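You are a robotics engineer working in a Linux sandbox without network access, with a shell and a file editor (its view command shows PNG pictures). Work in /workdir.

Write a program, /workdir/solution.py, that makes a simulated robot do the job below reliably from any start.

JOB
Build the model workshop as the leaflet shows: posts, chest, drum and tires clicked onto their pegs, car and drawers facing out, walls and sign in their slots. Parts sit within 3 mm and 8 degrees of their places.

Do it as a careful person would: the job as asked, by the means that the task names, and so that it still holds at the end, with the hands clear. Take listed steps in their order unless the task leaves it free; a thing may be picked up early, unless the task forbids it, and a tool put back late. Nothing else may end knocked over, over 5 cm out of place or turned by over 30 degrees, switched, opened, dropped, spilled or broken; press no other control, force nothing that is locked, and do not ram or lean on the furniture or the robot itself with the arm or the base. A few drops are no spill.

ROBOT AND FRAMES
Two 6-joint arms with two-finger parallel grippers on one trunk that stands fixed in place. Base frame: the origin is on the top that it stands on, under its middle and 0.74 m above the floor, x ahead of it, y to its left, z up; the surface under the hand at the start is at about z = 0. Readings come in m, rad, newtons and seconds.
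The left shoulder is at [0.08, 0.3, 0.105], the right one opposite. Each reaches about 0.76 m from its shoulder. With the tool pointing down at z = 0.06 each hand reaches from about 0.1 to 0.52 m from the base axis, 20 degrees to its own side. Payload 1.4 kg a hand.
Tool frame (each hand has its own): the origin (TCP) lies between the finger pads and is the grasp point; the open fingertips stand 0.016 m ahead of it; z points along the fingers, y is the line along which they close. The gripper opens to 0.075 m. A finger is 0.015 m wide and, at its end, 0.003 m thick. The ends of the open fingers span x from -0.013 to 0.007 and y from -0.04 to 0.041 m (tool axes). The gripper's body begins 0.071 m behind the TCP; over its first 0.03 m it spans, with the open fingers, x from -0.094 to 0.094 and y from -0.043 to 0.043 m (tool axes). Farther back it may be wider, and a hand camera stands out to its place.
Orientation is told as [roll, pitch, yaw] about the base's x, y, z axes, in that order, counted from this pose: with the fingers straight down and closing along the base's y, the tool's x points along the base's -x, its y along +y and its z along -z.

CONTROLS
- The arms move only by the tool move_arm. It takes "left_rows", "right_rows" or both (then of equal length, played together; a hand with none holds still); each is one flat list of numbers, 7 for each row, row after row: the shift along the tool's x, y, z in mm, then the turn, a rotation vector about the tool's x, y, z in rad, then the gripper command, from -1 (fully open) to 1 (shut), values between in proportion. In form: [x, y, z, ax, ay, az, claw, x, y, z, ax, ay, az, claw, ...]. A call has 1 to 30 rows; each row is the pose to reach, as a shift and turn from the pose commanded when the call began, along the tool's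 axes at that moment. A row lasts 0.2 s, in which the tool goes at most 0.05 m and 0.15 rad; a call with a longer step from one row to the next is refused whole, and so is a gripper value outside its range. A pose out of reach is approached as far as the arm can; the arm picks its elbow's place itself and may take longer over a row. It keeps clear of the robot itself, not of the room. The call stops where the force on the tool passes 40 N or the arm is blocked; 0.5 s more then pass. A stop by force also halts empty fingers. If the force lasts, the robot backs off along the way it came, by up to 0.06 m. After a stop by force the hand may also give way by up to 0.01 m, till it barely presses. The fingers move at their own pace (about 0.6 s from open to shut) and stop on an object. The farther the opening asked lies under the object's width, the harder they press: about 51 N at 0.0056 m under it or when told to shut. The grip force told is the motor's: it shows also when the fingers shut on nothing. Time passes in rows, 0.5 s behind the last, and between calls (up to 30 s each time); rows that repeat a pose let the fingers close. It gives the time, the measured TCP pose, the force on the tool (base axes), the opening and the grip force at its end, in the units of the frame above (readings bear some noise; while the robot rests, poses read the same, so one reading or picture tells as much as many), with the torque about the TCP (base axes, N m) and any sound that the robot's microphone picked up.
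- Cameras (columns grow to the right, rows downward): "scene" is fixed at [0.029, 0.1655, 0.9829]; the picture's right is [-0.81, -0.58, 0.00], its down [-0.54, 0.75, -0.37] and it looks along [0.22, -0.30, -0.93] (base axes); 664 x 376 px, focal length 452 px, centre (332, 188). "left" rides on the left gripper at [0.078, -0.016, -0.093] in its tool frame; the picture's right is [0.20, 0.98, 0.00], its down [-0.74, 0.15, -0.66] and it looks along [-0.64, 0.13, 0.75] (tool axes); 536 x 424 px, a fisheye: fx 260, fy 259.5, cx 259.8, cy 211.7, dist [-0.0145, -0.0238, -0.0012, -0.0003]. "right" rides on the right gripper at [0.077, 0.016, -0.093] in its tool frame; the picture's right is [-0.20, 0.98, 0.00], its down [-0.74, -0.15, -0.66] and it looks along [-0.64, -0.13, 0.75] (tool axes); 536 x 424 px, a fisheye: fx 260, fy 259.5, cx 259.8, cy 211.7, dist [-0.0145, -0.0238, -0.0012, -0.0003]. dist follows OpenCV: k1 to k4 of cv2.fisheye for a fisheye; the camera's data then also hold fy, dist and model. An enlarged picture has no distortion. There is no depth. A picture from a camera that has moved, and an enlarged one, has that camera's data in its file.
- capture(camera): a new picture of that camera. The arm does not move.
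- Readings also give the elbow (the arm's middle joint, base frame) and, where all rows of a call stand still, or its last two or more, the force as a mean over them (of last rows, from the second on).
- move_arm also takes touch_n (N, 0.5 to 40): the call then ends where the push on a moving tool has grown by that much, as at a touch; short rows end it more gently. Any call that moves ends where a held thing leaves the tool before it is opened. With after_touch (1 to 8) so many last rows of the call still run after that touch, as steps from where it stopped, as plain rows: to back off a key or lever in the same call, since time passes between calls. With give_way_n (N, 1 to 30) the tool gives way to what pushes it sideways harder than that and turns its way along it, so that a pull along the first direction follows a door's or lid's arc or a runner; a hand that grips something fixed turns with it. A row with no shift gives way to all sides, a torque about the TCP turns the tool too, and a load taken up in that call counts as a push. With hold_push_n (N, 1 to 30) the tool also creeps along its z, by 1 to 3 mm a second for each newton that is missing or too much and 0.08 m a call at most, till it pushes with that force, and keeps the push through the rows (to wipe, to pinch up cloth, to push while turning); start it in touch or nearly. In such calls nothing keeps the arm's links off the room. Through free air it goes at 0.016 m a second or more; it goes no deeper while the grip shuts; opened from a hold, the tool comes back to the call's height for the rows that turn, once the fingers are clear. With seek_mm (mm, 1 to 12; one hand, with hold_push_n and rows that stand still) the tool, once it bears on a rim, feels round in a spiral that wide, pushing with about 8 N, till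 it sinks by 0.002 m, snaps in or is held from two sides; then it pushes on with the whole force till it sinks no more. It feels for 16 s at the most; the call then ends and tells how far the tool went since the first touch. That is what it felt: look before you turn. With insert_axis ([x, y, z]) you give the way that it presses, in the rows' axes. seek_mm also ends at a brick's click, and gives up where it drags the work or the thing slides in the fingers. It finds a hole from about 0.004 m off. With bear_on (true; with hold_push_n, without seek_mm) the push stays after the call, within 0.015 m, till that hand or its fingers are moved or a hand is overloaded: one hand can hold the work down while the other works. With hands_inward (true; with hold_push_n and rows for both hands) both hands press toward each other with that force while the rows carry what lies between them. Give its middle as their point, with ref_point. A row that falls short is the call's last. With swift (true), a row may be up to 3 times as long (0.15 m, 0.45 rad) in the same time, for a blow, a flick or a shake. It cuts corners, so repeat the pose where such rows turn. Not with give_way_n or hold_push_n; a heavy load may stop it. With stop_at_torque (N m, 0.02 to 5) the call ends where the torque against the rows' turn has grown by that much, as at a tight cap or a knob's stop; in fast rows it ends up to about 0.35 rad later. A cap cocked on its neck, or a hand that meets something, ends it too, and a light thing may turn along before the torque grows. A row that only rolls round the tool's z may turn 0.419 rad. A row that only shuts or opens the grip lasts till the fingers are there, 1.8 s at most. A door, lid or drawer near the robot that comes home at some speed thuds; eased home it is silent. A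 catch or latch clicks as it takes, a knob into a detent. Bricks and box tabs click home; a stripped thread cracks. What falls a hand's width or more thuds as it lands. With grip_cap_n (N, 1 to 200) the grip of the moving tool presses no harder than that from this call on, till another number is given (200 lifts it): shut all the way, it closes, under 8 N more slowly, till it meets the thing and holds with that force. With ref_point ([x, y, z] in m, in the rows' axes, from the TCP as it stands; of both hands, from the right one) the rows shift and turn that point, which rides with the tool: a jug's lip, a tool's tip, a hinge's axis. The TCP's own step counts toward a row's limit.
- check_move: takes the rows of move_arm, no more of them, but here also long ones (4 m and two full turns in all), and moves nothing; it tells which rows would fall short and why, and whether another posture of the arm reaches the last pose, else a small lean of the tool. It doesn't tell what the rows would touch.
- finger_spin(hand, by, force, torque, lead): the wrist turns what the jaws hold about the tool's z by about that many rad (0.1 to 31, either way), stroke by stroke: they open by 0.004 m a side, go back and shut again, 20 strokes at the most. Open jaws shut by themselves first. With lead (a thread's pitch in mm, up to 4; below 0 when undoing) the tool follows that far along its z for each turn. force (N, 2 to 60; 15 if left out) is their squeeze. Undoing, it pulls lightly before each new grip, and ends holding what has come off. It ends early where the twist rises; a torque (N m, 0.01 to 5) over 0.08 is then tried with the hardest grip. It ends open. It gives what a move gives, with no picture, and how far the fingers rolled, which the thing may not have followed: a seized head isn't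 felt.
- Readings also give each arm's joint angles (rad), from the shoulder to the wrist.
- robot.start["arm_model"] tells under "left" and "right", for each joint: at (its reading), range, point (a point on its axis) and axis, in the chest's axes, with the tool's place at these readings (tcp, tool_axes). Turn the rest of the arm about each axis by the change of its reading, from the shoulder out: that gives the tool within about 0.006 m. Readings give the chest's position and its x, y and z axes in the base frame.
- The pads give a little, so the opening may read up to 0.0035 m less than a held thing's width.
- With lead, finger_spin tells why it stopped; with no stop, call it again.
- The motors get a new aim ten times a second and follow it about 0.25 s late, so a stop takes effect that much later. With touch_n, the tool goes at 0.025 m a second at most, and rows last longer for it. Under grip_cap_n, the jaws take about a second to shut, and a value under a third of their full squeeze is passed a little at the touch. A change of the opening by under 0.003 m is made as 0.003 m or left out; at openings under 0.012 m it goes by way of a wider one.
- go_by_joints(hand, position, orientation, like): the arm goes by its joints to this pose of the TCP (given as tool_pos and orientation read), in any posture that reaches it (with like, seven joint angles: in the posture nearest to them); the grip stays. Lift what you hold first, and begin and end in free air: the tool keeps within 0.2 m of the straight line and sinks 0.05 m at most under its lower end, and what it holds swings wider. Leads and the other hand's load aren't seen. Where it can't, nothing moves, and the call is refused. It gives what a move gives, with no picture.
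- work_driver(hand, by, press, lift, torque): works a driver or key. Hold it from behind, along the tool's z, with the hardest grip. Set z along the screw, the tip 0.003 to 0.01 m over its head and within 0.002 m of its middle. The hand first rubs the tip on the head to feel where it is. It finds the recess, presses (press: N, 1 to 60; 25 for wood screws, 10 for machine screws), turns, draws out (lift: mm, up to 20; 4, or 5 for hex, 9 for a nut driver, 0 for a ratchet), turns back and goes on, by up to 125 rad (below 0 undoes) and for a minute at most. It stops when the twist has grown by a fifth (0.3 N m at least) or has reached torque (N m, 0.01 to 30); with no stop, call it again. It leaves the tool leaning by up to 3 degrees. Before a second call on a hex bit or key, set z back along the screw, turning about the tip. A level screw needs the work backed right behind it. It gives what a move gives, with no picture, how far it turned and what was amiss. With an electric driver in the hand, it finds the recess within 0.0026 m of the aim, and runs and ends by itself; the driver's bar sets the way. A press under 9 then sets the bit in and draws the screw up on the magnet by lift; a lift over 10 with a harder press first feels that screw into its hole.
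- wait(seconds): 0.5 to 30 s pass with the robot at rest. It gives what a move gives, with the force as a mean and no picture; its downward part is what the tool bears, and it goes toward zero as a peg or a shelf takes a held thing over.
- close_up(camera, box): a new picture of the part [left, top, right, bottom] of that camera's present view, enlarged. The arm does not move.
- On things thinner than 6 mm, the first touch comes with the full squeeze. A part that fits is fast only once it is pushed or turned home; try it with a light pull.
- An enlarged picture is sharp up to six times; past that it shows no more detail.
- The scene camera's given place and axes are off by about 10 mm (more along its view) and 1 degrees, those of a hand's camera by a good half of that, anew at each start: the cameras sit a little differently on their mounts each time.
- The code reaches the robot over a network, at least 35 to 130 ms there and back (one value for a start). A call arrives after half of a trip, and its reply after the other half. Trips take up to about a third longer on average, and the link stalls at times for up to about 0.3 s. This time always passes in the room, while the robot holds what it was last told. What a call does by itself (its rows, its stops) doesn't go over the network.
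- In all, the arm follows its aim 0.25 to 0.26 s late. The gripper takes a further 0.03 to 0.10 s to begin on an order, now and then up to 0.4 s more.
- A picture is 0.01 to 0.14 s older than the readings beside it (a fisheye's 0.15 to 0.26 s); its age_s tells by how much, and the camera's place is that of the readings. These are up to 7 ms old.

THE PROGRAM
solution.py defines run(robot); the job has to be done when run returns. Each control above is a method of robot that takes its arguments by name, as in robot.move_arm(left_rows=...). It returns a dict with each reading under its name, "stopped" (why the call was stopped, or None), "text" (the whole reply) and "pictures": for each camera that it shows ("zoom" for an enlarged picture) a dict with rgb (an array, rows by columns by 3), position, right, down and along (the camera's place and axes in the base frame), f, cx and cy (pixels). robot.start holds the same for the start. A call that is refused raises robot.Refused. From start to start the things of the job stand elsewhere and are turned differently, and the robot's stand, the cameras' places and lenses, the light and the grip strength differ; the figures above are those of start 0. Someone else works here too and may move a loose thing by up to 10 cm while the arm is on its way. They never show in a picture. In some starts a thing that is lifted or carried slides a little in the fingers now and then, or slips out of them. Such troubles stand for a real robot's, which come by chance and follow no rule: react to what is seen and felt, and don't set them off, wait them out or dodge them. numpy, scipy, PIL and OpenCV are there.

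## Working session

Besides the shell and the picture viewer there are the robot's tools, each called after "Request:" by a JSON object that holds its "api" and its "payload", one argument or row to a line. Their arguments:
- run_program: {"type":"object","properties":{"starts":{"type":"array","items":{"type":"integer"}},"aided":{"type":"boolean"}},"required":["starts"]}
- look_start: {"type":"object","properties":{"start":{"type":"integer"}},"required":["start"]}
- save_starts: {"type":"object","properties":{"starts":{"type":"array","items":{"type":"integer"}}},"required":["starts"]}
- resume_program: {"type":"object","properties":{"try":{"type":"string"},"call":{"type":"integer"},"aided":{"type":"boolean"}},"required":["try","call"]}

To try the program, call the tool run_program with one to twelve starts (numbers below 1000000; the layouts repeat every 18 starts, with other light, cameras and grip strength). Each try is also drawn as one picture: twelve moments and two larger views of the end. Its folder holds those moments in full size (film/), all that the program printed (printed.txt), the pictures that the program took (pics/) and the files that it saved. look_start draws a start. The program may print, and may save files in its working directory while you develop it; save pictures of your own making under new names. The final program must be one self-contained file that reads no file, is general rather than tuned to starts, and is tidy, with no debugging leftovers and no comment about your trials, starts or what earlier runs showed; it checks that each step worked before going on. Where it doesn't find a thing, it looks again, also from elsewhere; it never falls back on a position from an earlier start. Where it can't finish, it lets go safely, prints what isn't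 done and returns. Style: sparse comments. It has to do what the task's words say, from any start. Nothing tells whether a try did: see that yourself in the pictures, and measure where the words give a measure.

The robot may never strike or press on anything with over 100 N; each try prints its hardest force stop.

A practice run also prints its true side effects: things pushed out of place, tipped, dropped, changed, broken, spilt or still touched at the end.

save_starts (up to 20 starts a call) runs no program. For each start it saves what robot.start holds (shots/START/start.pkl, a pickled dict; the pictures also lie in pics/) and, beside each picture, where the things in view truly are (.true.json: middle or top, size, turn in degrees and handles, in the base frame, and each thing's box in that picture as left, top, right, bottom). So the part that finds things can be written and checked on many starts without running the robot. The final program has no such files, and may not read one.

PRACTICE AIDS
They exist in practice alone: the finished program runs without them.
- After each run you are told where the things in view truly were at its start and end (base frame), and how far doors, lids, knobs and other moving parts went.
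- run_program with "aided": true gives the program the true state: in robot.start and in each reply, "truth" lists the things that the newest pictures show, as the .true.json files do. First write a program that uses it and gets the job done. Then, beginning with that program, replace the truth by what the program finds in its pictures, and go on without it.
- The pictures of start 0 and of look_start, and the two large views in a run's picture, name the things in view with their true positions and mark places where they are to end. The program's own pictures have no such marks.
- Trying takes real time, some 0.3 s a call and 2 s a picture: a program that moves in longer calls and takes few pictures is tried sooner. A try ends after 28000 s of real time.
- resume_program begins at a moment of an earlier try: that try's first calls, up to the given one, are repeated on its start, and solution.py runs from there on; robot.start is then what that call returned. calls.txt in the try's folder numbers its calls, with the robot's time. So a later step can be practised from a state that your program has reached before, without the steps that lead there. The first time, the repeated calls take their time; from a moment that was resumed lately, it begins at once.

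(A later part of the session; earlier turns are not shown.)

```bash
cd /workdir && cat src/e_motion.py src/f_calib.py
```

```text
# ---------------------------------------------------------------- moving and looking

def camera_pose(picture):
    U, _, V = np.linalg.svd(np.array([picture["right"], picture["down"], picture["along"]]).T)
    return pose(U @ V, picture["position"])


class Arm:
    """One arm. Its poses are true ones: the readings, corrected by the calibration."""

    def __init__(self, cell, hand):
        self.cell, self.robot, self.hand = cell, cell.robot, hand
        self.offsets, self.drift = np.zeros(6), np.eye(4)
        self.opening, self.held, self.index = OPEN, None, None
        self.read(self.robot.start)
        picture = self.robot.start["pictures"][hand]
        self.mount = self.given_mount = inv(self.reading) @ camera_pose(picture)
        self.lens, self.home = View(picture, np.eye(4)), self.q

    def read(self, reply):
        roll, pitch, yaw = reply[self.hand + "_orientation"]
        self.reading = pose(about(2, yaw) @ about(1, pitch) @ about(0, roll) @ DOWN, reply[self.hand + "_tool_pos"])
        self.width = reply[self.hand + "_width"]
        self.force = np.array(reply[self.hand + "_contact_force"])

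    @property
    def q(self):
        return inverse(self.hand, self.reading) + self.offsets

    @property
    def T(self):
        return self.forward(self.q)

    def chain(self, Q):
        T, joints = chain(self.hand, Q)
        return self.drift @ T, apply(self.drift, joints)

    def forward(self, Q):
        return self.chain(Q)[0]

    def inverse(self, T):
        return inverse(self.hand, inv(self.drift) @ T)

    def room(self, Q):
        """How far the joints stay from their limits."""
        return np.minimum(Q - self.offsets - Q_LOW, Q_HIGH - Q + self.offsets).min(-1)

    def gaps(self, Q, opening=None, load=None, blocks=None):
        """The least distance of the arm, and of the load's points (tool frame), from what is in the way."""
        balls = hand_balls(self.hand, self.opening if opening is None else opening)
        if load is not None:
            balls = np.vstack([balls, np.c_[load, np.zeros(len(load))]])
        T, joints = self.chain(Q)
        links, radii = arm_balls(joints)
        P = np.concatenate([apply_all(T, balls[:, :3]), links], 1)
        blocks = self.cell.blocks(self) if blocks is None else blocks
        tips = np.r_[balls[:, 2] > 0, np.zeros(len(radii))]
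        upper_arm = joints[:, :1] + (joints[:, 1:2] - joints[:, :1]) * np.linspace(0.1, 0.5, 5)[:, None]
        own = norm(upper_arm - (T @ self.mount)[:, None, :3, 3] + 0.015 * (T @ self.mount)[:, None, :3, 2]).min(1) - 0.062
        return np.minimum(least_gap(P, np.r_[balls[:, 3], radii], blocks, TABLE - 8 * MM * tips), own)

    def load(self):
        return None if self.held is None else apply(self.held.local, self.held.kind.skin)

    def blocks(self, q=None, opening=None):
        """This arm as it stands in the other's way."""
        T, joints = self.chain(self.q if q is None else q)
        half, s = (opening or self.opening) / 2 / MM, side(self.hand)
        out = [Block(*extents, T) for extents in (
            ((-28, 7), half + 9, (-13, 16)), ((-60, 7), half + 20, (-42, -13)), ((-94, 7), half + 23, (-66, -42)),
            ((-96, 8), 46, (-200, -62)), ((8, 105), (-2 * s, 35 * s), (-131, -90)))]
        for a, b, half in zip(joints, joints[1:], (45, 60, 40, 40)):
            out.append(Block(half, half, (-35, norm(b - a) / MM + 35), pose(swing(EZ, b - a), a)))
        return out

    def play(self, poses, **options):
        """One call through these true poses."""
        claw = float(np.clip(1 - 2 * self.opening / OPEN, -1, 1))
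        told = forward(self.hand, self.inverse(np.array(poses)) - self.offsets)
        rows = [[*(D[:3, 3] / MM), *rotvec(D[:3, :3]), claw] for D in inv(self.reading) @ told]
        return self.call(rows, **options)

    def call(self, rows, **options):
        reply = self.robot.move_arm(**{self.hand + "_rows": [float(v) for v in np.ravel(rows)]}, **options)
        self.cell.hear(reply)
        return reply

    def follow(self, path):
        """Goes along joint waypoints, easing in and out of each call."""
        Q = np.vstack([between(a, b, 0.01)[1:] for a, b in zip(path, path[1:])])
        while len(Q):
            Q = np.vstack([between(self.q, Q[0], 0.01), Q[1:]])
            T = self.forward(Q)
            turns = np.arccos(np.clip(((T[1:, :3, :3] * T[:-1, :3, :3]).sum((1, 2)) - 1) / 2, -1, 1))
            cost = np.maximum.reduce([norm(np.diff(T[:, :3, 3], axis=0)) / 0.035, turns / 0.12,
                                      np.abs(np.diff(Q, axis=0)).max(1) / 0.13])
            s = np.r_[0, np.cumsum(cost + 1e-9)]
            last = np.searchsorted(s, 23, "right") - 1
            n = int(s[last]) + 3
            speed = np.minimum(np.minimum(np.arange(1, n + 1), np.arange(n, 0, -1)), 2.5)
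            at = np.cumsum(speed) / speed.sum() * s[last]
            rows = np.stack([np.interp(at, s, column) for column in Q.T], 1)
            reply = self.play(self.forward(np.vstack([rows, rows[-1]])))
            if reply["stopped"] or norm(self.T[:3, 3] - T[last, :3, 3]) > 0.02:
                raise Trouble(f"the {self.hand} arm was held up on its way")
            Q = Q[last + 1:]

    def way(self, q, margin=0.018):
        blocks, load = self.cell.blocks(self), self.load()
        return route(self.q, q, lambda Q: self.gaps(Q, load=load, blocks=blocks), margin, self.cell.rng)

    def travel(self, q):
        path = self.room(q) > 0 and (self.way(q) or self.way(q, 0.008))
        if not path:
            raise Trouble(f"no free way for the {self.hand} arm")
        self.follow(path)

    def slide(self, T, step=0.012, rest=1, **options):
        """Goes straight to the pose."""
        start = self.T
        d = delta(start, T)
        n = int(min(max(norm(d[:3]) / step, norm(d[3:]) / 0.08), 26)) + 1
        reply = self.play([nudge(start, d * min(k / n, 1)) for k in range(1, n + rest + 1)], **options)
        if reply["stopped"] and not options:
            raise Trouble(f"the {self.hand} hand ran into something")
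        if "out of reach" in reply["text"] and norm(self.T[:3, 3] - T[:3, 3]) > 3 * MM:
            raise Trouble(f"the {self.hand} hand fell short")
        return reply

    def settle(self, T, points=(0, 0, 0), tolerance=0.7 * MM, tries=4):
        """Corrects the pose till it is right at these points of the tool's frame."""
        for k in range(tries):
            miss = norm((apply(self.T, points) - apply(T, points)) * [1, 1, 0.6]).max()
            if miss < tolerance * (1 + 0.1 * k) and norm(delta(self.T, T)[3:]) < 0.6 * DEG:
                return
            self.slide(T)

    def grip(self, opening, rows=4, **options):
        self.opening = opening
        return self.play([self.T] * rows, **options)

    def press(self, force, rows=10, **options):
        """Bears straight down."""
        return self.play([self.T] * rows, hold_push_n=force, insert_axis=(-self.T[2, :3]).tolist(), **options)

    def view(self, points=None, least=90):
        """A new picture from the hand, enlarged on these points."""
        if points is None:
            picture = self.robot.capture(camera=self.hand)["pictures"][self.hand]
        else:
            uv = self.lens.project(apply(inv(self.T @ self.mount), points))
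            lo, hi = np.clip([uv.min(0), uv.max(0)], 0, self.lens.size * [1, 0.78])
            half = np.clip((hi - lo).max(), least, 330) / 2
            middle = np.clip((lo + hi) / 2, half + [35, 0], self.lens.size - half - [50, 0])
            frame = [int(round(v)) for v in np.r_[middle - half, middle + half]]
            picture = self.robot.close_up(camera=self.hand, box=frame)["pictures"]["zoom"]
        q = inverse(self.hand, camera_pose(picture) @ inv(self.given_mount))
        view = View(picture, self.forward(q + self.offsets) @ self.mount)
        view.arm, view.q, view.width = self, q, self.width
        return view

    def vantages(self, target, distance, cost, count=1, margin=0.025, owner=None, blocks=None):
        """Joint angles from which the camera has a free view of the target, cheapest first.

        cost takes the camera poses and the joint angles."""
        rng, n = self.cell.rng, 5000
        R = about(2, rng.uniform(-np.pi, np.pi, n)) @ about(1, rng.uniform(-0.7, 0.6, n))
        R = R @ about(0, rng.uniform(-0.7, 0.7, n)) @ DOWN
        up = rng.uniform(0.15, 0.5, n)
        sight = np.c_[np.zeros(n), -np.sin(up), np.cos(up)] * rng.uniform(*distance, (n, 1))
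        T = pose(R, target - (R @ apply(self.mount, sight)[..., None])[..., 0])
        Q = self.inverse(T)
        ok = self.room(Q) > 0.03
        Q, eyes = Q[ok], T[ok] @ self.mount
        order = np.argsort(cost(eyes, Q))
        blocks = self.cell.blocks(self) if blocks is None else blocks
        screens = [b for b in blocks if b.owner != "unknown" and b.gap(target) > 2 * MM
                   and (owner is None or b.owner is not owner)]
        found = []
        for batch in np.array_split(order, len(order) // 60 + 1):
            if len(found) >= count or not len(batch):
                break
            line = target + (eyes[batch, None, :3, 3] - target) * np.linspace(0.04, 0.8, 40)[:, None]
            clear = least_gap(line, np.zeros(40), screens, -1) > 3 * MM
            found += list(Q[batch][clear & (self.gaps(Q[batch], load=self.load(), blocks=blocks) > margin)])
        return np.array(found[:count]).reshape(-1, 6)

    def effort(self, Q):
        return np.abs(Q - self.q).max(-1)


# ---------------------------------------------------------------- calibration

SLAB_TOP = 0.0185
PLAY = np.array([0.08, 0.07, 0.07, 0.17, 0.15, 0.1]) * DEG


def flatten(view, middle, half, z, pixel):
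    """Where the cells of a square grid on the level z lie in the picture, and which of them it shows."""
    steps = (np.arange(2 * int(half / pixel) + 1) - int(half / pixel)) * pixel
    x, y = np.meshgrid(middle[0] + steps, middle[1] + steps)
    P = np.stack([x, y, np.full_like(x, z)], -1)
    uv = view.project(P)
    return P, uv, view.shows(uv) & ((P - view.eye) @ view.T[:3, 2] > 0.02)


def slab_guesses(view):
    """Poses of the pale rectangles of the slab's size that stand out most."""
    pixel = 4 * MM
    P, uv, shown = flatten(view, (0.3, 0), 0.42, SLAB_TOP, pixel)
    pale = np.sqrt(view.read("smooth", uv).min(-1))
    pale = np.where(shown, pale, np.median(pale[shown])).astype(np.float32)
    x, y = np.meshgrid(*[np.arange(-42, 43) * pixel] * 2)
    found = []
    for yaw in np.arange(0, 180, 5) * DEG:
        edge = np.maximum(np.abs(x * np.cos(yaw) + y * np.sin(yaw)) - 0.12, np.abs(y * np.cos(yaw) - x * np.sin(yaw)) - 0.08)
        inner, outer = edge < 0, (edge > 0) & (edge < 0.02)
        contrast = cv2.filter2D(pale, -1, np.float32(inner / inner.sum() - outer / outer.sum()))
        for i, j in np.argwhere(contrast == cv2.dilate(contrast, np.ones((25, 25), np.uint8))):
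            found.append((contrast[i, j], yaw, P[i, j]))
    kept = []
    for _, yaw, p in sorted(found, key=lambda f: -f[0]):
        if len(kept) < 3 and all(norm(p - other) > 0.06 for _, other in kept):
            kept.append((yaw, p))
    return [pose(about(2, yaw + flip), p) for yaw, p in kept for flip in (0, np.pi)]


def twists(arm, Q, point):
    """How a frame at the point, riding on the tool, moves with each joint."""
    D = (arm.forward(Q[..., None, :] + 1e-6 * np.eye(6)) @ inv(arm.forward(Q))[..., None, :, :] - np.eye(4)) / 1e-6
    turns = np.stack([D[..., 2, 1], D[..., 0, 2], D[..., 1, 0]], -1)
    return np.swapaxes(np.concatenate([(D @ np.r_[point, 1])[..., :3], turns], -1), -1, -2)


class Calibration:
    """Each arm's joint offsets, camera mount and drift, from sightings of the slab and of the fingers."""

    PRIOR = np.tile(np.r_[np.array([1.2, 0.7, 0.7, 3, 2.5, 2.5]) * DEG, [5 * MM] * 3, [0.5 * DEG] * 3,
                          [0.03] * 3, np.array([0.6, 0.5, 0.1]) * DEG], 2)

    def __init__(self, arms):
        self.arms, self.sights, self.fingers, self.moves = arms, [], [], []
        self.x, self.slab = np.zeros(36), None

    def add_slab(self, view, found):
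        J = twists(view.arm, view.q, found.T[:3, 3]) * PLAY
        weight = inv(np.linalg.cholesky(found.cov + J @ J.T + spread(0.15, 0.05)))
        self.sights.append((view.arm, view.q, inv(view.T) @ found.T, weight))
        best = self.solve(self.moves)
        if best[0] > 25 + 8 * len(self.sights):
            for k in set(range(1, len(self.sights))) - set(self.moves):
                other = self.solve(self.moves + [k])
                best = min(best, (other[0] + 30, *other[1:]), key=lambda s: s[0])
        self.adopt(*best)

    def add_fingers(self, arm, mount):
        self.fingers.append((arm, mount))
        self.adopt(*self.solve(self.moves))

    def part(self, x, arm):
        x = x[18 * HANDS.index(arm.hand):]
        return x[:6], nudge(arm.given_mount, x[6:12]), nudge(np.eye(4), x[12:18])

    def solve(self, moves):
        """`moves` lists the sightings before which the slab was moved."""
        epochs = np.searchsorted(sorted(moves), np.arange(len(self.sights)), "right")

        def tool(x, arm, q):
            offsets, _, drift = self.part(x, arm)
            return drift @ forward(arm.hand, q + offsets)

        def seen(x, k):
            arm, q, X, _ = self.sights[k]
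            return tool(x, arm, q) @ self.part(x, arm)[1] @ X

        firsts = [seen(self.x, k) for k in [0] + sorted(moves)]
        firsts = [pose(about(2, heading(T[:, 0])), (*T[:2, 3], SLAB_TOP)) for T in firsts]

        def misses(x):
            slabs = x[36:].reshape(-1, 6)
            out = [x[:36] / self.PRIOR, (slabs[:, 2:5] / [0.7 * MM, 0.25 * DEG, 0.25 * DEG]).ravel()]
            for arm in self.arms:
                off = (tool(x, arm, arm.home) - forward(arm.hand, arm.home))[:3, 3]
                out.append(off / [2.5 * MM, 2.5 * MM, 1.5 * MM])
            for k, e in enumerate(epochs):
                out.append(self.sights[k][3] @ delta(nudge(firsts[e], slabs[e]), seen(x, k)))
            for arm, mount in self.fingers:
                off = delta(np.eye(4), mount @ inv(self.part(x, arm)[1]))
                out.append(off / np.repeat([0.25 * MM, 0.4 * DEG], 3))
            return np.concatenate(out)

        s = least_squares(misses, np.r_[self.x, np.zeros(6 * len(firsts))], x_scale=0.01, ftol=1e-3, max_nfev=12)
        last = np.r_[:36, len(s.x) - 6:len(s.x)]
        return 2 * s.cost, moves, s.x[:36], nudge(firsts[-1], s.x[-6:]), inv(s.jac.T @ s.jac)[np.ix_(last, last)]

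    def adopt(self, misfit, moves, x, slab, cov):
        self.misfit, self.moves, self.x, self.slab, self.cov = misfit, moves, x, slab, cov
        for arm in self.arms:
            arm.offsets, arm.mount, arm.drift = self.part(x, arm)

    def doubt(self, arm, Q):
        """The covariance of the slab's pose as it would be seen from these joint angles."""
        T = arm.forward(Q)
        R, lever = T[:, :3, :3], self.slab[:3, 3] - (T @ arm.mount)[:, :3, 3]
        J = np.zeros((len(Q), 6, 42))
        k = 18 * HANDS.index(arm.hand)
        J[:, :, k:k + 6] = twists(arm, Q, self.slab[:3, 3])
        J[:, :3, k + 6:k + 9] = J[:, 3:, k + 9:k + 12] = R
        J[:, :3, k + 9:k + 12] = np.cross(R, lever[..., None], axis=1)
        J[:, :, k + 12:k + 18] = np.eye(6)
        J[:, :3, k + 15:k + 18] = np.cross(np.eye(3), self.slab[:3, 3]).T
        J[:, :, 36:] = -np.eye(6)
        return J @ self.cov @ np.swapaxes(J, 1, 2) + spread(0.6, 0.17)
```

```bash
cd /workdir && cat src/g_cell.py src/h_plan.py
```

```text
# ---------------------------------------------------------------- the table and what is on it

PARK = np.array([-0.5, -0.5, 1.85, 1.35, 1.57, 0])
STANDS = [Block(46, 46, (0, 55)), Block((-300, 32), 32, (0, 1200))]
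STANDS += [Block((10, 118), (y - 55, y + 55), (0, 135)) for y in (-300, 300)]
STANDS += [Block((18, 102), (y - 106, y + 106), (0, 14)) for y in (-300, 300)]
WALL_TOP, RACK_TOP, SLOT_FLOOR = 0.0965, 0.0165, 0.007
RACK_SLOTS = [shift(0, -0.045 * k, RACK_TOP if k < 3 else SLOT_FLOOR) for k in range(4)]
PEGS = np.array([(-81, 2), (5, 2), (82, 0), (52, -44), (52, 48), (72, 48)]) * MM
FINGER_SHAPE = Shape([Solid(FINGER[FINGER[:, 2] >= -8 * MM] / MM), Solid(FINGER[FINGER[:, 2] <= -8 * MM] / MM)])
BODY_SHAPE = Shape([box((-96, 8), 64, (-90, -58))])


def hand_shapes(T, width, grow):
    out = shift(0, width / 2, 0)
    return [(FINGER_SHAPE, T @ out, grow), (FINGER_SHAPE, T @ MIRROR @ out, grow), (BODY_SHAPE, T, grow)]


def hand_screens(view, grow=1.5 * MM):
    """The parts of its own hand that hide things from the view."""
    return hand_shapes(view.T @ inv(view.arm.mount), view.width, grow)


def furniture(W):
    """The rack, the leaflet stands and the other kit's mat, which stand together; W is the long wall's place."""
    leaflet, backs = W @ shift(0.146, 0, 0) @ turn(EY * 29 * DEG), W @ shift(0.152, 0, 0) @ turn(EY * 8 * DEG)
    return [Block(71, (-158, 23), (0, 16), W), Block((0, 200), (-620, -188), (0, 310), leaflet),
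            Block((0, 200), (-172, 700), (0, 275), backs), Block((0, 200), (-1100, -630), (0, 275), backs),
            Block((-170, 150), (72, 700), (0, 42), W)]


class Thing:
    """A part. It lies on the table, or rides on its parent: the slab or an arm. Astray, it has to be looked for."""

    def __init__(self, kind, T=None, astray=True):
        self.kind, self.local, self.astray = kind, T, astray
        self.parent = self.seat = None
        self.shunned = np.zeros(kind.costs.shape)

    @property
    def T(self):
        return self.local if self.parent is None else self.parent.T @ self.local

    def put(self, T, parent=None):
        self.parent, self.local = parent, T if parent is None else inv(parent.T) @ T

    @property
    def middle(self):
        return apply(self.T, self.kind.shape.centre)

    def blocks(self, T=None):
        T = self.T if T is None else T
        return [Block(*b.extents, T, self) for b in self.kind.blocks]


class Cell:
    def __init__(self, robot):
        self.robot, self.rng = robot, np.random.default_rng(1)
        self.arms = [Arm(self, hand) for hand in HANDS]
        self.calibration = Calibration(self.arms)
        self.things, self.slab, self.rack = [], None, None
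        self.clicked = self.watching = False
        self.fixed = [Block(1000, 1000, (0, 85), owner="unknown"), Block((470, 1000), 1000, (0, 280), owner="unknown")]

    def hear(self, reply):
        for arm in self.arms:
            arm.read(reply)
        self.clicked |= any(sound in str(reply.get("heard")) for sound in ("snap", "click"))
        for arm in self.arms:
            if arm.held and arm.width < 1.5 * MM:
                thing, arm.held = arm.held, None
                thing.put(self.grounded(thing.kind, thing.T))
                self.lose(thing, "slipped out of the hand")

    def lose(self, thing, how="is not where it was"):
        thing.astray, thing.seat = True, None
        raise Trouble(f"the {thing.kind.name} {how}")

    def other(self, arm):
        return self.arms[arm is self.arms[0]]

    def scenery(self, *without):
        return STANDS + self.fixed + [b for t in self.things if t not in without and t.local is not None for b in t.blocks()]

    def blocks(self, arm):
        strays = [Block(1000, 1000, (0, 32), owner="unknown")] * any(t.astray for t in self.things)
        return self.scenery(arm.held) + self.other(arm).blocks() + strays

    def level(self, P, kind=None):
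        """The height of what bears a thing at these places."""
        z = np.zeros(np.shape(P)[:-1])
        for T, x, y, top in ((self.rack, (-145, 135), (-650, 37), TABLE), (self.slab.T, 120, 80, SLAB_TOP),
                             (self.rack, 71, (-158, 23), SLOT_FLOOR if kind in PLATES else RACK_TOP)):
            z = np.where(Block(x, y, 500, T).gap(P) < 0, top, z)
        return z

    def grounded(self, kind, T):
        middle = apply(T, kind.shape.centre)
        return kind.resting(kind.levelled(T), middle, self.level(middle, kind))

    def even(self, P, size):
        return np.ptp(self.level(np.asarray(P)[..., None, :] + ring(size, 0, n=8)), axis=-1) == 0

    def free_spots(self, thing, blocks, count=12):
        """Resting poses at well-spread free places on the table and the slab."""
        kind, size = thing.kind, min(thing.kind.shape.radius, 0.05)
        if kind in WALLS:
            slots = [self.rack @ slot @ flip for slot in RACK_SLOTS[:3] for flip in LONG_WALL.turns]
            return np.array([T for T in slots if all(b.gap(T[:3, 3] + 0.04 * EZ) > 0.015 for b in blocks)])
        P = np.array(list(itertools.product(np.arange(0.16, 0.48, 0.01), np.arange(-0.42, 0.25, 0.01), [0])))
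        P[:, 2] = self.level(P)
        on_slab = apply(inv(self.slab.T), P)[:, :2]
        roomy = (np.abs(on_slab) < np.array([0.104, 0.066]) - size).all(1) & (cdist(on_slab, PEGS).min(1) > size + 4 * MM)
        P = P[np.where(P[:, 2] > TABLE, roomy & (size < 0.03), self.even(P, size + 4 * MM))]
        room = np.min([np.where(b.hi[2] > P[:, 2] + 3 * MM, b.gap(P + 0.01 * EZ), 1) for b in blocks], 0) - size
        P, merit = P[room > 0.012], np.minimum(room[room > 0.012], 0.07)
        rests = [R for R in kind.rests if R is UPRIGHT or R[2] @ thing.T[2, :3] > 0.9 or thing.T[2, 2] < -0.5]
        poses = [np.zeros((0, 4, 4))]
        for _ in range(min(count, len(P))):
            p = P[merit.argmax()]
            merit = np.minimum(merit, 0.5 * norm(P - p))
            for R in rests if p[2] < SLAB_TOP else [UPRIGHT]:
                T = kind.resting(about(2, np.arange(0, 360, 15) * DEG) @ R, p, p[2])
                higher = [b for b in blocks if b.hi[2] > p[2] + 3 * MM]
                poses.append(T[least_gap(apply_all(T, kind.skin), np.zeros(len(kind.skin)), higher, -1) > 0.012])
        return np.concatenate(poses)

    def park(self, arm):
        if np.abs(arm.q - PARK - arm.offsets).max() > 0.1:
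            arm.travel(PARK + arm.offsets)


# ---------------------------------------------------------------- planning grasps

CLEAR = 4.5 * MM
BACK_OFF = shift(0, 0, -0.05)
CARRY_COST = 2.0


class Move:
    """One carry: the part's pose and the grasp at both ends. It ends in the seat, at a free spot or in the other hand."""

    def __init__(self, arm, start, index, goal, end, cost, release=None):
        self.arm, self.start, self.index, self.goal, self.end, self.cost = arm, start, index, goal, end, cost
        self.release = index if release is None else release


def rise_of(kind, T):
    """How far a part is lifted straight up from these poses."""
    return np.maximum(0.045 - T[..., 2, 3] - (T[..., 2, :3] @ kind.shape.points.T).min(-1), kind.rise)


def grasp_costs(arm, kind, poses, blocks, steep=0.5):
    """For each pose of a part and each of its grasps, how awkward it is to come down on it."""
    tools = poses[:, None, None] @ kind.grasps
    tilt = np.arccos(np.clip(-tools[..., 2, 2], -1, 1))
    roll = np.abs(np.arcsin(np.clip(tools[..., 2, 1], -1, 1)))
    cost = kind.costs + steep * (tilt / 0.8) ** 2 + (roll / 0.2) ** 2
    cost[(tilt > 1.1) | (roll > 0.3)] = np.inf
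    rises = rise_of(kind, poses)
    for width in set(kind.widths):
        at = np.argwhere(np.isfinite(cost) & (kind.widths == width)[:, None])
        T = np.repeat(tools[tuple(at.T)][None], 3, 0)
        T[..., 2, 3] += np.outer([0, 0.4, 1], rises[at[:, 0]])
        Q = arm.inverse(T)
        room, gap = arm.room(Q).min(0), np.full(len(at), FAR)
        for level in Q:
            ok = np.flatnonzero((room > 0.03) & (gap > 2 * MM))
            for i in np.split(ok, range(500, len(ok), 500)) if len(ok) else ():
                gap[i] = np.minimum(gap[i], arm.gaps(level[i], width + 2 * CLEAR, blocks=blocks))
        extra = 2 * ramp(room, 0.16, 0.03) ** 2 + 3 * ramp(gap, 9 * MM, 2 * MM) ** 2
        cost[tuple(at.T)] += np.where((room > 0.03) & (gap > 2 * MM), extra, np.inf)
    return cost


@functools.cache
def hands_apart(kind):
    """The gap between the hands, for each grasp of the left and each of the right."""
    G = kind.grasps[np.isfinite(kind.costs)]
    left, right = (hand_balls(hand, 0.025, 4) for hand in HANDS)
    P = apply_all(G, right[:, :3]).reshape(-1, 3)
    return np.array([((cdist(apply(g, left[:, :3]), P) - left[:, 3:]).min(0).reshape(len(G), -1) - right[:, 3]).min(1)
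                     for g in G])


class Planner:
    """Finds the cheapest way to bring a part to its seat."""

    def __init__(self, cell, thing, seat, blocks):
        self.cell, self.arms, self.thing, self.kind, self.blocks = cell, cell.arms, thing, thing.kind, blocks
        self.seats = seat @ self.kind.turns
        self.puts = [grasp_costs(arm, self.kind, self.seats, blocks, 6 if self.kind in PEGGED else 2) for arm in self.arms]

    def next_move(self, blocks_now=None):
        """With blocks_now, the part is only to be put where it can be reached later."""
        thing, kind = self.thing, self.kind
        if thing.parent in self.arms:
            self.starts, self.takes = thing.T[None], np.full((2, 1) + kind.costs.shape, np.inf)
            self.takes[self.arms.index(thing.parent), 0][thing.parent.index] = 0
        else:
            self.starts = thing.T @ kind.turns
            self.takes = [grasp_costs(arm, kind, self.starts, blocks_now or self.blocks) + thing.shunned for arm in self.arms]
        if np.min(self.takes) == np.inf:
            return None
        moves = [] if blocks_now else [self.cheapest(self.seats, self.puts, "seat")]
        for way in (self.by_spot, self.by_hand)[:1 if blocks_now else 2]:
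            if all(m is None or m.cost > CARRY_COST + 0.5 for m in moves):
                moves.append(way())
        return min(filter(None, moves), key=lambda m: m.cost, default=None)

    def cheapest(self, goals, puts, end, leans=None):
        totals = np.array([t.min(0) + p.min(0) for t, p in zip(self.takes, puts)])
        a, i, j = np.unravel_index(totals.argmin(), totals.shape)
        if totals[a, i, j] == np.inf:
            return None
        arm, grasp = self.arms[a], self.kind.grasps[i, j]
        Q = arm.inverse(self.starts @ grasp)
        s = (self.takes[a][:, i, j] + 0.05 * arm.effort(Q)).argmin()
        g = (puts[a][:, i, j] + 0.05 * np.abs(arm.inverse(goals @ grasp) - Q[s]).max(1)).argmin()
        lean = 0 if leans is None else leans[a][g, i, j]
        return Move(arm, self.starts[s], (i, j), goals[g], end, totals[a, i, j], (i, (j + lean) % len(LEANS)))

    def by_spot(self):
        """By way of free spots, where the part may be let go a little aslant, to drop onto its base."""
        spots = self.cell.free_spots(self.thing, self.blocks)
        if not len(spots):
            return None
        holds = [grasp_costs(arm, self.kind, spots, self.blocks) for arm in self.arms]
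        slants = np.array([0, -1, 1, -2, 2, -3, 3] if self.kind.shape.radius < 0.03 else [0])
        eased = [np.array([np.roll(h, -k, 2) + 0.25 * k * k for k in slants]) for h in holds]
        leans, eased = [slants[e.argmin(0)] for e in eased], [e.min(0) for e in eased]
        to_go = np.full((len(spots), 1, 1), np.inf)
        for _ in range(3):
            onward = [h + np.minimum(p.min(0), (e + to_go).min(0)) for h, p, e in zip(holds, self.puts, eased)]
            to_go = CARRY_COST + np.min(onward, (0, 2, 3))[:, None, None]
        if self.thing.parent in self.arms:
            to_go = np.minimum(to_go, 100)
        return self.cheapest(spots, [e + to_go for e in eased], "spot", leans)

    def by_hand(self):
        """From hand to hand, once or twice."""
        kind, rng, n = self.kind, self.cell.rng, 1500
        if kind not in PLATES:
            return None
        usable = np.isfinite(kind.costs)
        index, G = np.argwhere(usable), kind.grasps[usable]
        R = about(1, rng.uniform(-0.9, 0.1, n)) @ about(0, rng.uniform(-0.6, 0.6, n)) @ about(2, rng.uniform(0, 6.3, n))
        air = pose(R, rng.uniform([0.25, -0.2, 0.08], [0.46, 0.15, 0.26], (n, 3)))
        air = air[least_gap(apply_all(air, kind.skin), np.zeros(len(kind.skin)), self.blocks, TABLE) > 0.02]
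        rooms = [arm.room(arm.inverse(air[:, None] @ G)) for arm in self.arms]
        meets = np.float32(rooms[0].T > 0.12) @ np.float32(rooms[1] > 0.12)
        apart, hold = hands_apart(kind), 0.3 * kind.costs[usable]
        step = 1.5 * CARRY_COST + 4 * ramp(apart, 0.06, 0.025) ** 2 + 3 / (meets + 1) + hold + hold[:, None]
        step[(apart < 0.025) | (meets < 1)] = np.inf
        for _ in range(40):
            steps, puts = (step, step.T), [p.min(0)[usable] for p in self.puts]
            onward = [np.minimum(puts[a], (steps[a] + puts[1 - a]).min(1)) for a in (0, 1)]
            totals = np.array([self.takes[a].min(0)[usable][:, None] + steps[a] + onward[1 - a] for a in (0, 1)])
            a, g, h = np.unravel_index(totals.argmin(), totals.shape)
            if totals[a, g, h] == np.inf:
                return None
            pair = (h, g) if a else (g, h)
            room = np.minimum(rooms[0][:, pair[0]], rooms[1][:, pair[1]])
            for k in np.argsort(-room)[:min(25, (room > 0.12).sum())]:
                if self.can_meet(air[k] @ G[list(pair)]):
                    start = self.starts[self.takes[a][(slice(None), *index[g])].argmin()]
                    return Move(self.arms[a], start, tuple(index[g]), air[k], "hand", totals[a, g, h], tuple(index[h]))
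            step[pair] = np.inf
        return None

    def can_meet(self, tools):
        Q = [arm.inverse(np.array([T, T @ BACK_OFF])) for arm, T in zip(self.arms, tools)]
        return all(arm.room(q).min() > 0.05 and arm.gaps(q, 0.025, blocks=self.blocks + other.blocks(p[0], 0.025)).min() > 0.012
                   for arm, other, q, p in zip(self.arms, self.arms[::-1], Q, Q[::-1]))
```

```bash
cd /workdir && cat src/i_find.py
```

```text
# ---------------------------------------------------------------- finding the parts

SURVEY = np.array([(0.36, 0.26), (0.32, 0.38), (0.22, 0.15), (0.22, -0.06), (0.42, -0.04), (0.42, -0.3), (0.24, -0.3)])
RACK_SHAPE = Shape([box(70, (-157, 22), (0, 15.5))])


def apart(kind, A, B):
    """The distance and the angle between two poses of a part, given its symmetry."""
    traces = ((A @ kind.turns)[:, :3, :3] * B[:3, :3]).sum((1, 2))
    angle = np.arccos(np.clip((traces.max() - 1) / 2 if kind.order else A[:3, 2] @ B[:3, 2], -1, 1))
    return norm(apply(A, kind.shape.centre) - apply(B, kind.shape.centre)), angle


def guesses(kind, view, spot, level, count=10):
    """Distinct resting poses near the spot whose outline covers the most of the part's colour."""
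    cover = cv2.resize(view.cue(kind.colour) - 0.3, None, fx=0.25, fy=0.25, interpolation=cv2.INTER_AREA)
    reach = int((0.01 + 0.25 * kind.shape.radius) * view.f[0] / norm(spot - view.eye) / 4) + 1
    padded, rated = np.pad(cover, reach), []
    painted = [s for s in kind.shape.solids if s.colour == kind.colour] or kind.shape.solids
    for rest in kind.rests:
        for yaw in np.arange(0, 360, 10 if kind.order or abs(rest[2, 2]) < 0.9 else 360) * DEG:
            T, outline = kind.resting(about(2, yaw) @ rest, spot, level), np.zeros_like(cover)
            for s in painted:
                cv2.fillConvexPoly(outline, cv2.convexHull(np.int32(view.project(apply(T, s.points)) * 4 - 8)), 1, shift=4)
            _, merit, _, at = cv2.minMaxLoc(cv2.matchTemplate(padded, outline, cv2.TM_CCORR))
            middle = apply(T, kind.shape.centre)
            moved = view.on_level(view.project(middle) + 4 * (np.array(at) - reach), middle[2])
            rated.append((merit, shift(*(moved - middle)) @ T))
    kept = []
    for _, T in sorted(rated, key=lambda r: -r[0]):
        if len(kept) < count and all(apart(kind, T, other)[1] > 40 * DEG for other in kept):
            kept.append(T)
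    return kept


def flips(kind, T):
    """The other ways in which the part could lie with much the same outline."""
    centre = shift(*kind.shape.centre)
    turned = [T @ centre @ turn(axis * np.pi) @ inv(centre) for axis in np.eye(3)]
    return [F for F in turned if apart(kind, T, F)[1] > 1 and kind.levelled(F)[2] @ F[2, :3] > 0.9]


def colour_share(kind, T, view, screens):
    """How much of what would be seen of the part has its colour."""
    P = apply(T, np.random.default_rng(0).uniform(kind.shape.lo, kind.shape.hi, (400, 3)))
    D = P - view.eye
    seen = view.shows(view.project(P)) & np.isfinite(kind.shape.entry(T, view.eye, D))
    for shape, at, grow in screens:
        seen &= shape.entry(at, view.eye, D, grow) > 1
    return view.read(kind.colour, view.project(P))[seen].sum() / (seen.sum() + 5)


def tire_marks(view, uv, pixel):
    """How much each cell of a level grid looks like an evenly dark ring, with a pale hub or without."""
    light = cv2.GaussianBlur(np.log(view.read("hsv", uv)[..., 2] + 0.03), (0, 0), 0.8)

    def around(r):
        return np.sort([np.roll(light, np.int32(np.rint(p[:2])), (0, 1)) for p in ring(r / pixel, 0, n=8)], 0)
    rubber = around(7 * MM)[5:].mean(0)
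    dark = ramp(around(0.017)[2:5].mean(0) - rubber, -0.3, 0.25)
    grey = view.read("hsv", uv)[..., 1] < 0.55
    return cv2.dilate(np.float32(dark * (0.25 * dark ** 2 + ramp(light - rubber, 0.05, 0.3)) * grey), disc(9))


def patches(kind, views, screens, blocks):
    """The places in reach where the views show the part's colour, the most striking first."""
    pixel, size = 1.5 * MM, min(0.55 * kind.shape.radius, 0.025)
    total = count = 0
    if not views:
        return []
    for view in views:
        P, uv, shown = flatten(view, (0.3, -0.06), 0.46, 0.023 if kind is TIRES else 0.014, pixel)
        shown &= (unit(view.eye - P)[..., 2] > 0.5) & (np.abs(P[..., 0] - 0.33) < 0.28)
        cue = (tire_marks(view, uv, pixel) if kind is TIRES else view.read(kind.colour, uv)) * shown
        at = np.nonzero(cue > 0.1)
        D = P[at] - view.eye
        free = np.all([shape.entry(T, view.eye, D, 4 * grow) > 1.06 for shape, T, grow in screens(view)], 0)
        line = view.eye + D[:, None] * np.linspace(0.56, 1.06, 6)[:, None]
        free &= least_gap(line, np.zeros(6), blocks, -1) > 4 * MM if len(D) else True
        cue[at] *= free
        cue *= cue > 0.1
        shown[at] &= free
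        total, count = total + cue, count + shown
    cue = np.float32(total / (count + 0.5))
    merit = cv2.GaussianBlur(cue, (0, 0), 0.5 * size / pixel) - cv2.GaussianBlur(cue, (0, 0), 1.5 * size / pixel)
    tops = np.nonzero((merit == cv2.dilate(merit, np.ones((21, 21), np.uint8))) & (merit > 0.02))
    spots = []
    for p in P[tops][np.argsort(-merit[tops])][:6]:
        for _ in range(3):
            weight = cue ** 2 * (norm(P - p) < kind.shape.radius)
            p = np.tensordot(weight, P, 2) / weight.sum()
        if all(norm(p - other) > 0.02 for other in spots):
            spots.append(p)
    return spots


def rack_guess(view):
    """The place of the long wall, from the pale tops of the two side walls beside it."""
    pixel = 1.5 * MM
    P, uv, shown = flatten(view, view.on_level(view.c - [0, 70], WALL_TOP), 0.22, WALL_TOP, pixel)
    pale = np.sqrt(view.read("smooth", uv).min(-1))
    ridge = np.clip(pale - np.maximum(np.roll(pale, 4, 0), np.roll(pale, -4, 0)), -0.05, 0.12) * shown
    x, y = np.meshgrid(*[np.arange(-52, 53) * pixel] * 2)
    found = []
    for yaw in np.arange(-30, 31, 1.5) * DEG:
        along, across = x * np.cos(yaw) + y * np.sin(yaw), y * np.cos(yaw) - x * np.sin(yaw)
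        lines = (np.abs(along) < 0.068) * ramp(np.abs(np.abs(across) - 0.0225), 4 * MM, MM)
        merit = cv2.filter2D(np.float32(ridge), -1, np.float32(lines))
        at = np.unravel_index(merit.argmax(), merit.shape)
        found.append((merit[at], pose(about(2, yaw), P[at] * [1, 1, 0]) @ shift(0, 0.0675, 0)))
    return max(found, key=lambda f: f[0])[1]


def finger_marks(opening):
    line = np.array([(6.5, 23, -48), (6.5, 14.4, -28), (6.5, 6.7, -8), (6.3, 2.9, 16), (6.3, 0.1, 16), (-5.1, 0.1, 16),
                     (-27.8, 0.1, -13)]) * MM + [0, opening / 2, 0]
    marks = []
    for s in BOTH:
        P = line * [1, s, 1]
        marks += [(a, b, away, unit(0.6 * EX - EZ), "dark", 1.0)
                  for a, b, away in zip(P, P[1:], [s * EY] * 3 + [EZ, EZ, unit(EZ - EX)])]
    return Shape([box(1, 1, (-300, -299))], marks)


class Finder(Cell):
    def known(self, thing=None):
        shapes = [(t.kind.shape, t.T, MM) for t in self.things if t not in (thing, self.slab) and not t.astray]
        return shapes + ([] if self.rack is None else [(RACK_SHAPE, self.rack, 0)])

    def screens(self, view, thing):
        other = self.other(view.arm)
        return hand_screens(view) + hand_shapes(other.T, other.width, 3 * MM) + self.known(thing)

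    def refit(self, kind, T, cov, view, thing=None, mm=4, mean=None):
        """Fits a part that is about this many mm off in the picture."""
        mean, screens = T if mean is None else mean, self.screens(view, thing)
        pixels = MM * view.scale(kind.shape, T)
        reach = [r for r in (3 * pixels, 1.2 * pixels) if r > 9] + [8, 4]
        starts = [T] + sweep(kind.shape, T, cov, view, screens, 2.5 * mm * pixels)
        return likeliest([fit(kind.shape, start, cov, [view], screens, reach, mean) for start in starts], mean, cov)

    def fit_resting(self, kind, T, view, thing=None, mm=4):
        middle, mean = apply(T, kind.shape.centre), self.grounded(kind, T)
        tilt = 3.5 if kind is POST and mean[2, 2] < 0.5 else 1.0
        tilt += 0 if self.even(middle, kind.shape.radius) else 0.08 / kind.shape.radius
        cov = about_point(spread((mm, mm, 1.5), (tilt, tilt, mm if kind in PLATES else 2 * mm)), mean, middle)
        return self.refit(kind, mean, cov, view, thing, mm)

    def zoom(self, arm, middle, size):
        return arm.view(middle + np.vstack([np.eye(3), -np.eye(3)]) * size)

    def visit(self, target, distance, cost, arm=None, owner=None):
        """Brings a camera to the cheapest free view of the target, and returns its arm.

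        cost takes the directions from the target."""
        arm = arm or self.arms[int(target[1] < 0.08)]
        for arm in (arm, self.other(arm)):
            self.park(self.other(arm))
            for q in arm.vantages(target, distance, lambda E, Q: cost(unit(E[:, :3, 3] - target)) + 0.05 * arm.effort(Q),
                                  3, 0.018, owner):
                path = arm.way(q)
                if path:
                    arm.follow(path)
                    return arm
        return None

    def survey(self, places, slant=0.0):
        """Wide views of these places from above."""
        views = []
        for xy in places:
            way = unit(np.r_[slant * self.rng.normal(size=2), 1])
            arm = self.visit(np.r_[xy, 0.04], (0.24, 0.31), lambda d: -3 * d @ way)
            if arm:
                views.append(arm.view())
        return views

    def sight_slab(self, arm):
        """Adds the slab, as seen from where the arm is, to the calibration."""
        known = self.calibration.slab
        view = arm.view(None if known is None else apply(known, SLAB.shape.points))
        found = Fit(None)
        if known is not None:
            doubt = self.calibration.doubt(arm, arm.q[None])[0] + spread(3, 0.5)
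            found = fit(SLAB.shape, known, doubt, [view], hand_screens(view, 5 * MM), (30, 15, 5, 3))
        if found.share < 0.7:
            view = view if known is None else arm.view()
            found = self.seek_slab(view)
        if found.share < 0.7 or found.count < 100:
            return False
        self.calibration.add_slab(view, found)
        return True

    def calibrate(self, arm, count):
        """Looks at the slab from the poses that tell most about the arm."""
        self.park(self.other(arm))
        cal, seen = self.calibration, 0
        for attempt in range(count + 8):
            if cal.slab is None:
                middle = np.array([0.3, 0.02, 0]) + min(attempt, 2) * self.rng.uniform(-0.04, 0.04, 3) * [1, 1, 0]
                Q = arm.vantages(middle, (0.25, 0.32), lambda E, Q: self.rng.random(len(Q)) * attempt * 0.1 + norm(E[:, :2, 3] - middle[:2]))
            else:
                def cost(E, Q):
                    low = unit(E[:, :3, 3] - cal.slab[:3, 3])[:, 2] < 0.6
                    return 0.8 * arm.effort(Q) + 20 * low - np.linalg.slogdet(cal.doubt(arm, Q))[1] + 20 * (arm.effort(Q) < 0.3)
                Q = arm.vantages(cal.slab[:3, 3], (0.17, 0.33), cost)
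            if len(Q):
                arm.travel(Q[0])
                seen += self.sight_slab(arm)
            if seen == count:
                return
        if seen < 3:
            raise Trouble("the slab was not found")

    def sight_fingers(self, arm):
        """Ties the camera to the fingertips, seen against the slab."""
        arm.opening = OPEN
        self.park(self.other(arm))
        over = apply(self.slab.T, 0.045 * EZ)
        for q in arm.vantages(self.slab.T[:3, 3], (0.15, 0.19), lambda E, Q: norm(arm.forward(Q)[:, :3, 3] - over), 3, 0.012):
            arm.travel(q)
            view = arm.view(apply(arm.T, [[0, -0.06, -0.02], [0, 0.06, -0.02], [0, 0, 0.03]]))
            view.T = arm.mount
            found = fit(finger_marks(view.width), np.eye(4), spread(3, 0.6), [view], (), (30, 15, 6, 3))
            SHOW(view, found, "fingers", dd(delta(np.eye(4), found.T)))
            if found.share > 0.7:
                return self.calibration.add_fingers(arm, inv(found.T) @ arm.mount)

    def fit_slab(self, view):
        T = self.slab.T
        mean = pose(about(2, heading(T[:, 0])), (*T[:2, 3], SLAB_TOP))
        found = self.refit(SLAB, T, spread((3, 3, 2), (0.5, 0.5, 1.5)), view, None, 6, mean)
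        SHOW(view, found, "slab", dd(delta(T, found.T)))
        return found

    def check_slab(self, arm, near=None):
        """Renews the slab's pose from where the arm is, with a close look at the place `near` if one is given."""
        whole = apply(self.slab.T, SLAB.shape.points)
        close = [] if near is None else [near + np.vstack([np.eye(3), -np.eye(3)]) * 0.075]
        for points in close + [whole, None]:
            found = self.fit_slab(arm.view(points))
            if found.count > 90 and found.share > (0.5 if points is None else 0.65):
                return self.slab.put(found.T)
        self.lose(self.slab)

    def find_slab(self):
        for slant in (0, 0.2, 0.3, 0.4):
            for view in self.survey([self.slab.T[:2, 3] + self.rng.normal(size=2) * 0.15 * slant], slant):
                found = self.fit_slab(view)
                if found.share < 0.7:
                    found = max(found, self.seek_slab(view), key=lambda f: f.evidence)
                if found.share > 0.55 and found.count > 100:
                    self.slab.astray = False
                    return self.slab.put(found.T)
        raise Trouble("the slab was not found")

    def seek_slab(self, view):
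        """Looks for the slab all over the view; what stands on it goes with it."""
        fits = []
        for T in slab_guesses(view):
            riders = [(t.kind.shape, T @ t.local, 2 * MM) for t in self.things if t.parent and t.parent is self.slab]
            screens = hand_screens(view, 5 * MM) + riders
            fits.append(fit(SLAB.shape, T, spread((12, 12, 10), 3), [view], screens, (30, 20, 10, 5, 3)))
        return max(fits, key=lambda f: f.share * (f.count > 100))

    def identify(self, kind, spot, starts=(), arm=None):
        """How a part near the spot lies, from as many views as it takes to tell; None if it is not there."""
        size, distance = kind.shape.radius + 0.012, (0.2, 0.28) if kind in PLATES else (0.14, 0.22)
        if kind in PLATES:
            across = starts[0][:3, 1] if len(starts) else np.zeros(3)
            arm = self.visit(spot, distance, lambda d: 3 * np.abs(d[:, 2] - 0.75) - np.abs(d @ across), arm)
        else:
            arm = self.visit(spot, (0.18, 0.25), lambda d: -2 * d[:, 2], arm)
        if arm is None:
            return None
        view = self.zoom(arm, spot, size)
        if kind.colour:
            starts = list(starts) + guesses(kind, view, spot, self.level(spot, kind))
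        fits = [self.fit_resting(kind, T, view) for T in starts]
        if kind.colour:
            fits = [f for f in fits if colour_share(kind, f.T, view, self.screens(view, None)) > 0.15]
        if not fits or max(f.share for f in fits) < 0.35:
            SHOW(view, Fit(None), "none " + kind.name, spot)
            return None
        fits += [self.fit_resting(kind, T, view) for T in flips(kind, max(fits, key=lambda f: f.evidence).T)]
        SHOW(view, max(fits, key=lambda f: f.evidence), "first " + kind.name, sorted(round(f.evidence) for f in fits)[-4:])
        rivals, seen = [[f.evidence, f.T] for f in fits], [unit(view.eye - spot)]
        for _ in range(4):
            rivals.sort(key=lambda r: -r[0])
            lead, T = rivals[0]
            rivals = rivals[:1] + [r for r in rivals if r[0] > lead - 40 and apart(kind, r[1], T)[1] > 0.5]
            if len(rivals) == 1 and lead > 25 or lead < -20:
                break
            middle = apply(T, kind.shape.centre)
            telling = T[:3, 1 if kind in PLATES or kind is CHEST and T[2, 2] > 0.5 else 2]

            def cost(d):
                return 4 * np.maximum(0.6 - d[:, 2], 0) - cdist(d, seen).min(1) - 0.5 * np.abs(d @ telling)
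            arm = self.visit(middle, distance, cost, arm)
            if arm is None:
                break
            view = self.zoom(arm, middle, size)
            seen.append(unit(view.eye - middle))
            for rival in rivals[::-1]:
                found = self.fit_resting(kind, rival[1], view)
                rival[:] = rival[0] + found.evidence, found.T if found.share > 0.45 else rival[1]
            SHOW(view, found, "more " + kind.name, [round(r[0]) for r in rivals])
        lead, T = max(rivals, key=lambda r: r[0])
        LOG("identified", kind.name, round(lead), apply(T, kind.shape.centre), T[2, :3], T[:3, 0])
        return T if lead > 25 else None

    def find_rack(self, views):
        """Adds the rack, with the furniture that stands by it, if the views show its walls."""
        def fits(view):
            W = rack_guess(view)
            walls = [(kind, W @ slot) for kind, slot in zip((LONG_WALL, SIDE_WALL, SIDE_WALL), RACK_SLOTS)]
            return [fit(kind.shape, T, spread((5, 3, 2), (1, 0.5, 1.5)), [view],
                        hand_screens(view) + [(k.shape, F, MM) for k, F in walls if F is not T] + [(RACK_SHAPE, W, 0)],
                        (10, 6, 3)) for kind, T in walls]
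        found = max(map(fits, views), key=lambda walls: sum(f.evidence for f in walls), default=[])
        LOG("rack", [(round(f.share, 2), round(f.count), f.T[:3, 3]) for f in found])
        if sum(f.evidence for f in found) < 40:
            return False
        places = [f.T @ inv(slot) for f, slot in zip(found, RACK_SLOTS)]
        middle, way = np.median([T[:3, 3] for T in places], 0), np.median([T[:3, 0] for T in places], 0)
        self.rack = pose(about(2, heading(way)), middle * [1, 1, 0])
        self.fixed = furniture(self.rack)
        return True

    def find(self, thing, views=()):
        """Looks where the part should be, around there, and then all over the table. If it is gone, it is struck off."""
        kind, T, tried = thing.kind, None, []
        if thing.local is not None:
            T = self.identify(kind, thing.middle, [thing.T])
        for slant in (0, 0.1, 0.3, 0.5) if kind.colour else ():
            if T is not None:
                break
            if slant or not views:
                views = self.survey(SURVEY if slant or thing.local is None else [thing.middle[:2]], slant)
            spots = patches(kind, views, lambda v: hand_screens(v) + self.known(), STANDS + self.fixed[kind is SIGN:])
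            LOG("spots", kind.name, np.round(spots, 3).tolist())
            for spot in [p for p in spots if sum(norm(p - other) < 0.015 for other in tried) < 2][:3]:
                if T is None:
                    T = self.identify(kind, spot)
                    tried.append(spot)
        if T is None:
            print(f"a {kind.name} was not found")
            return self.things.remove(thing)
        thing.put(T)
        thing.astray = False
```

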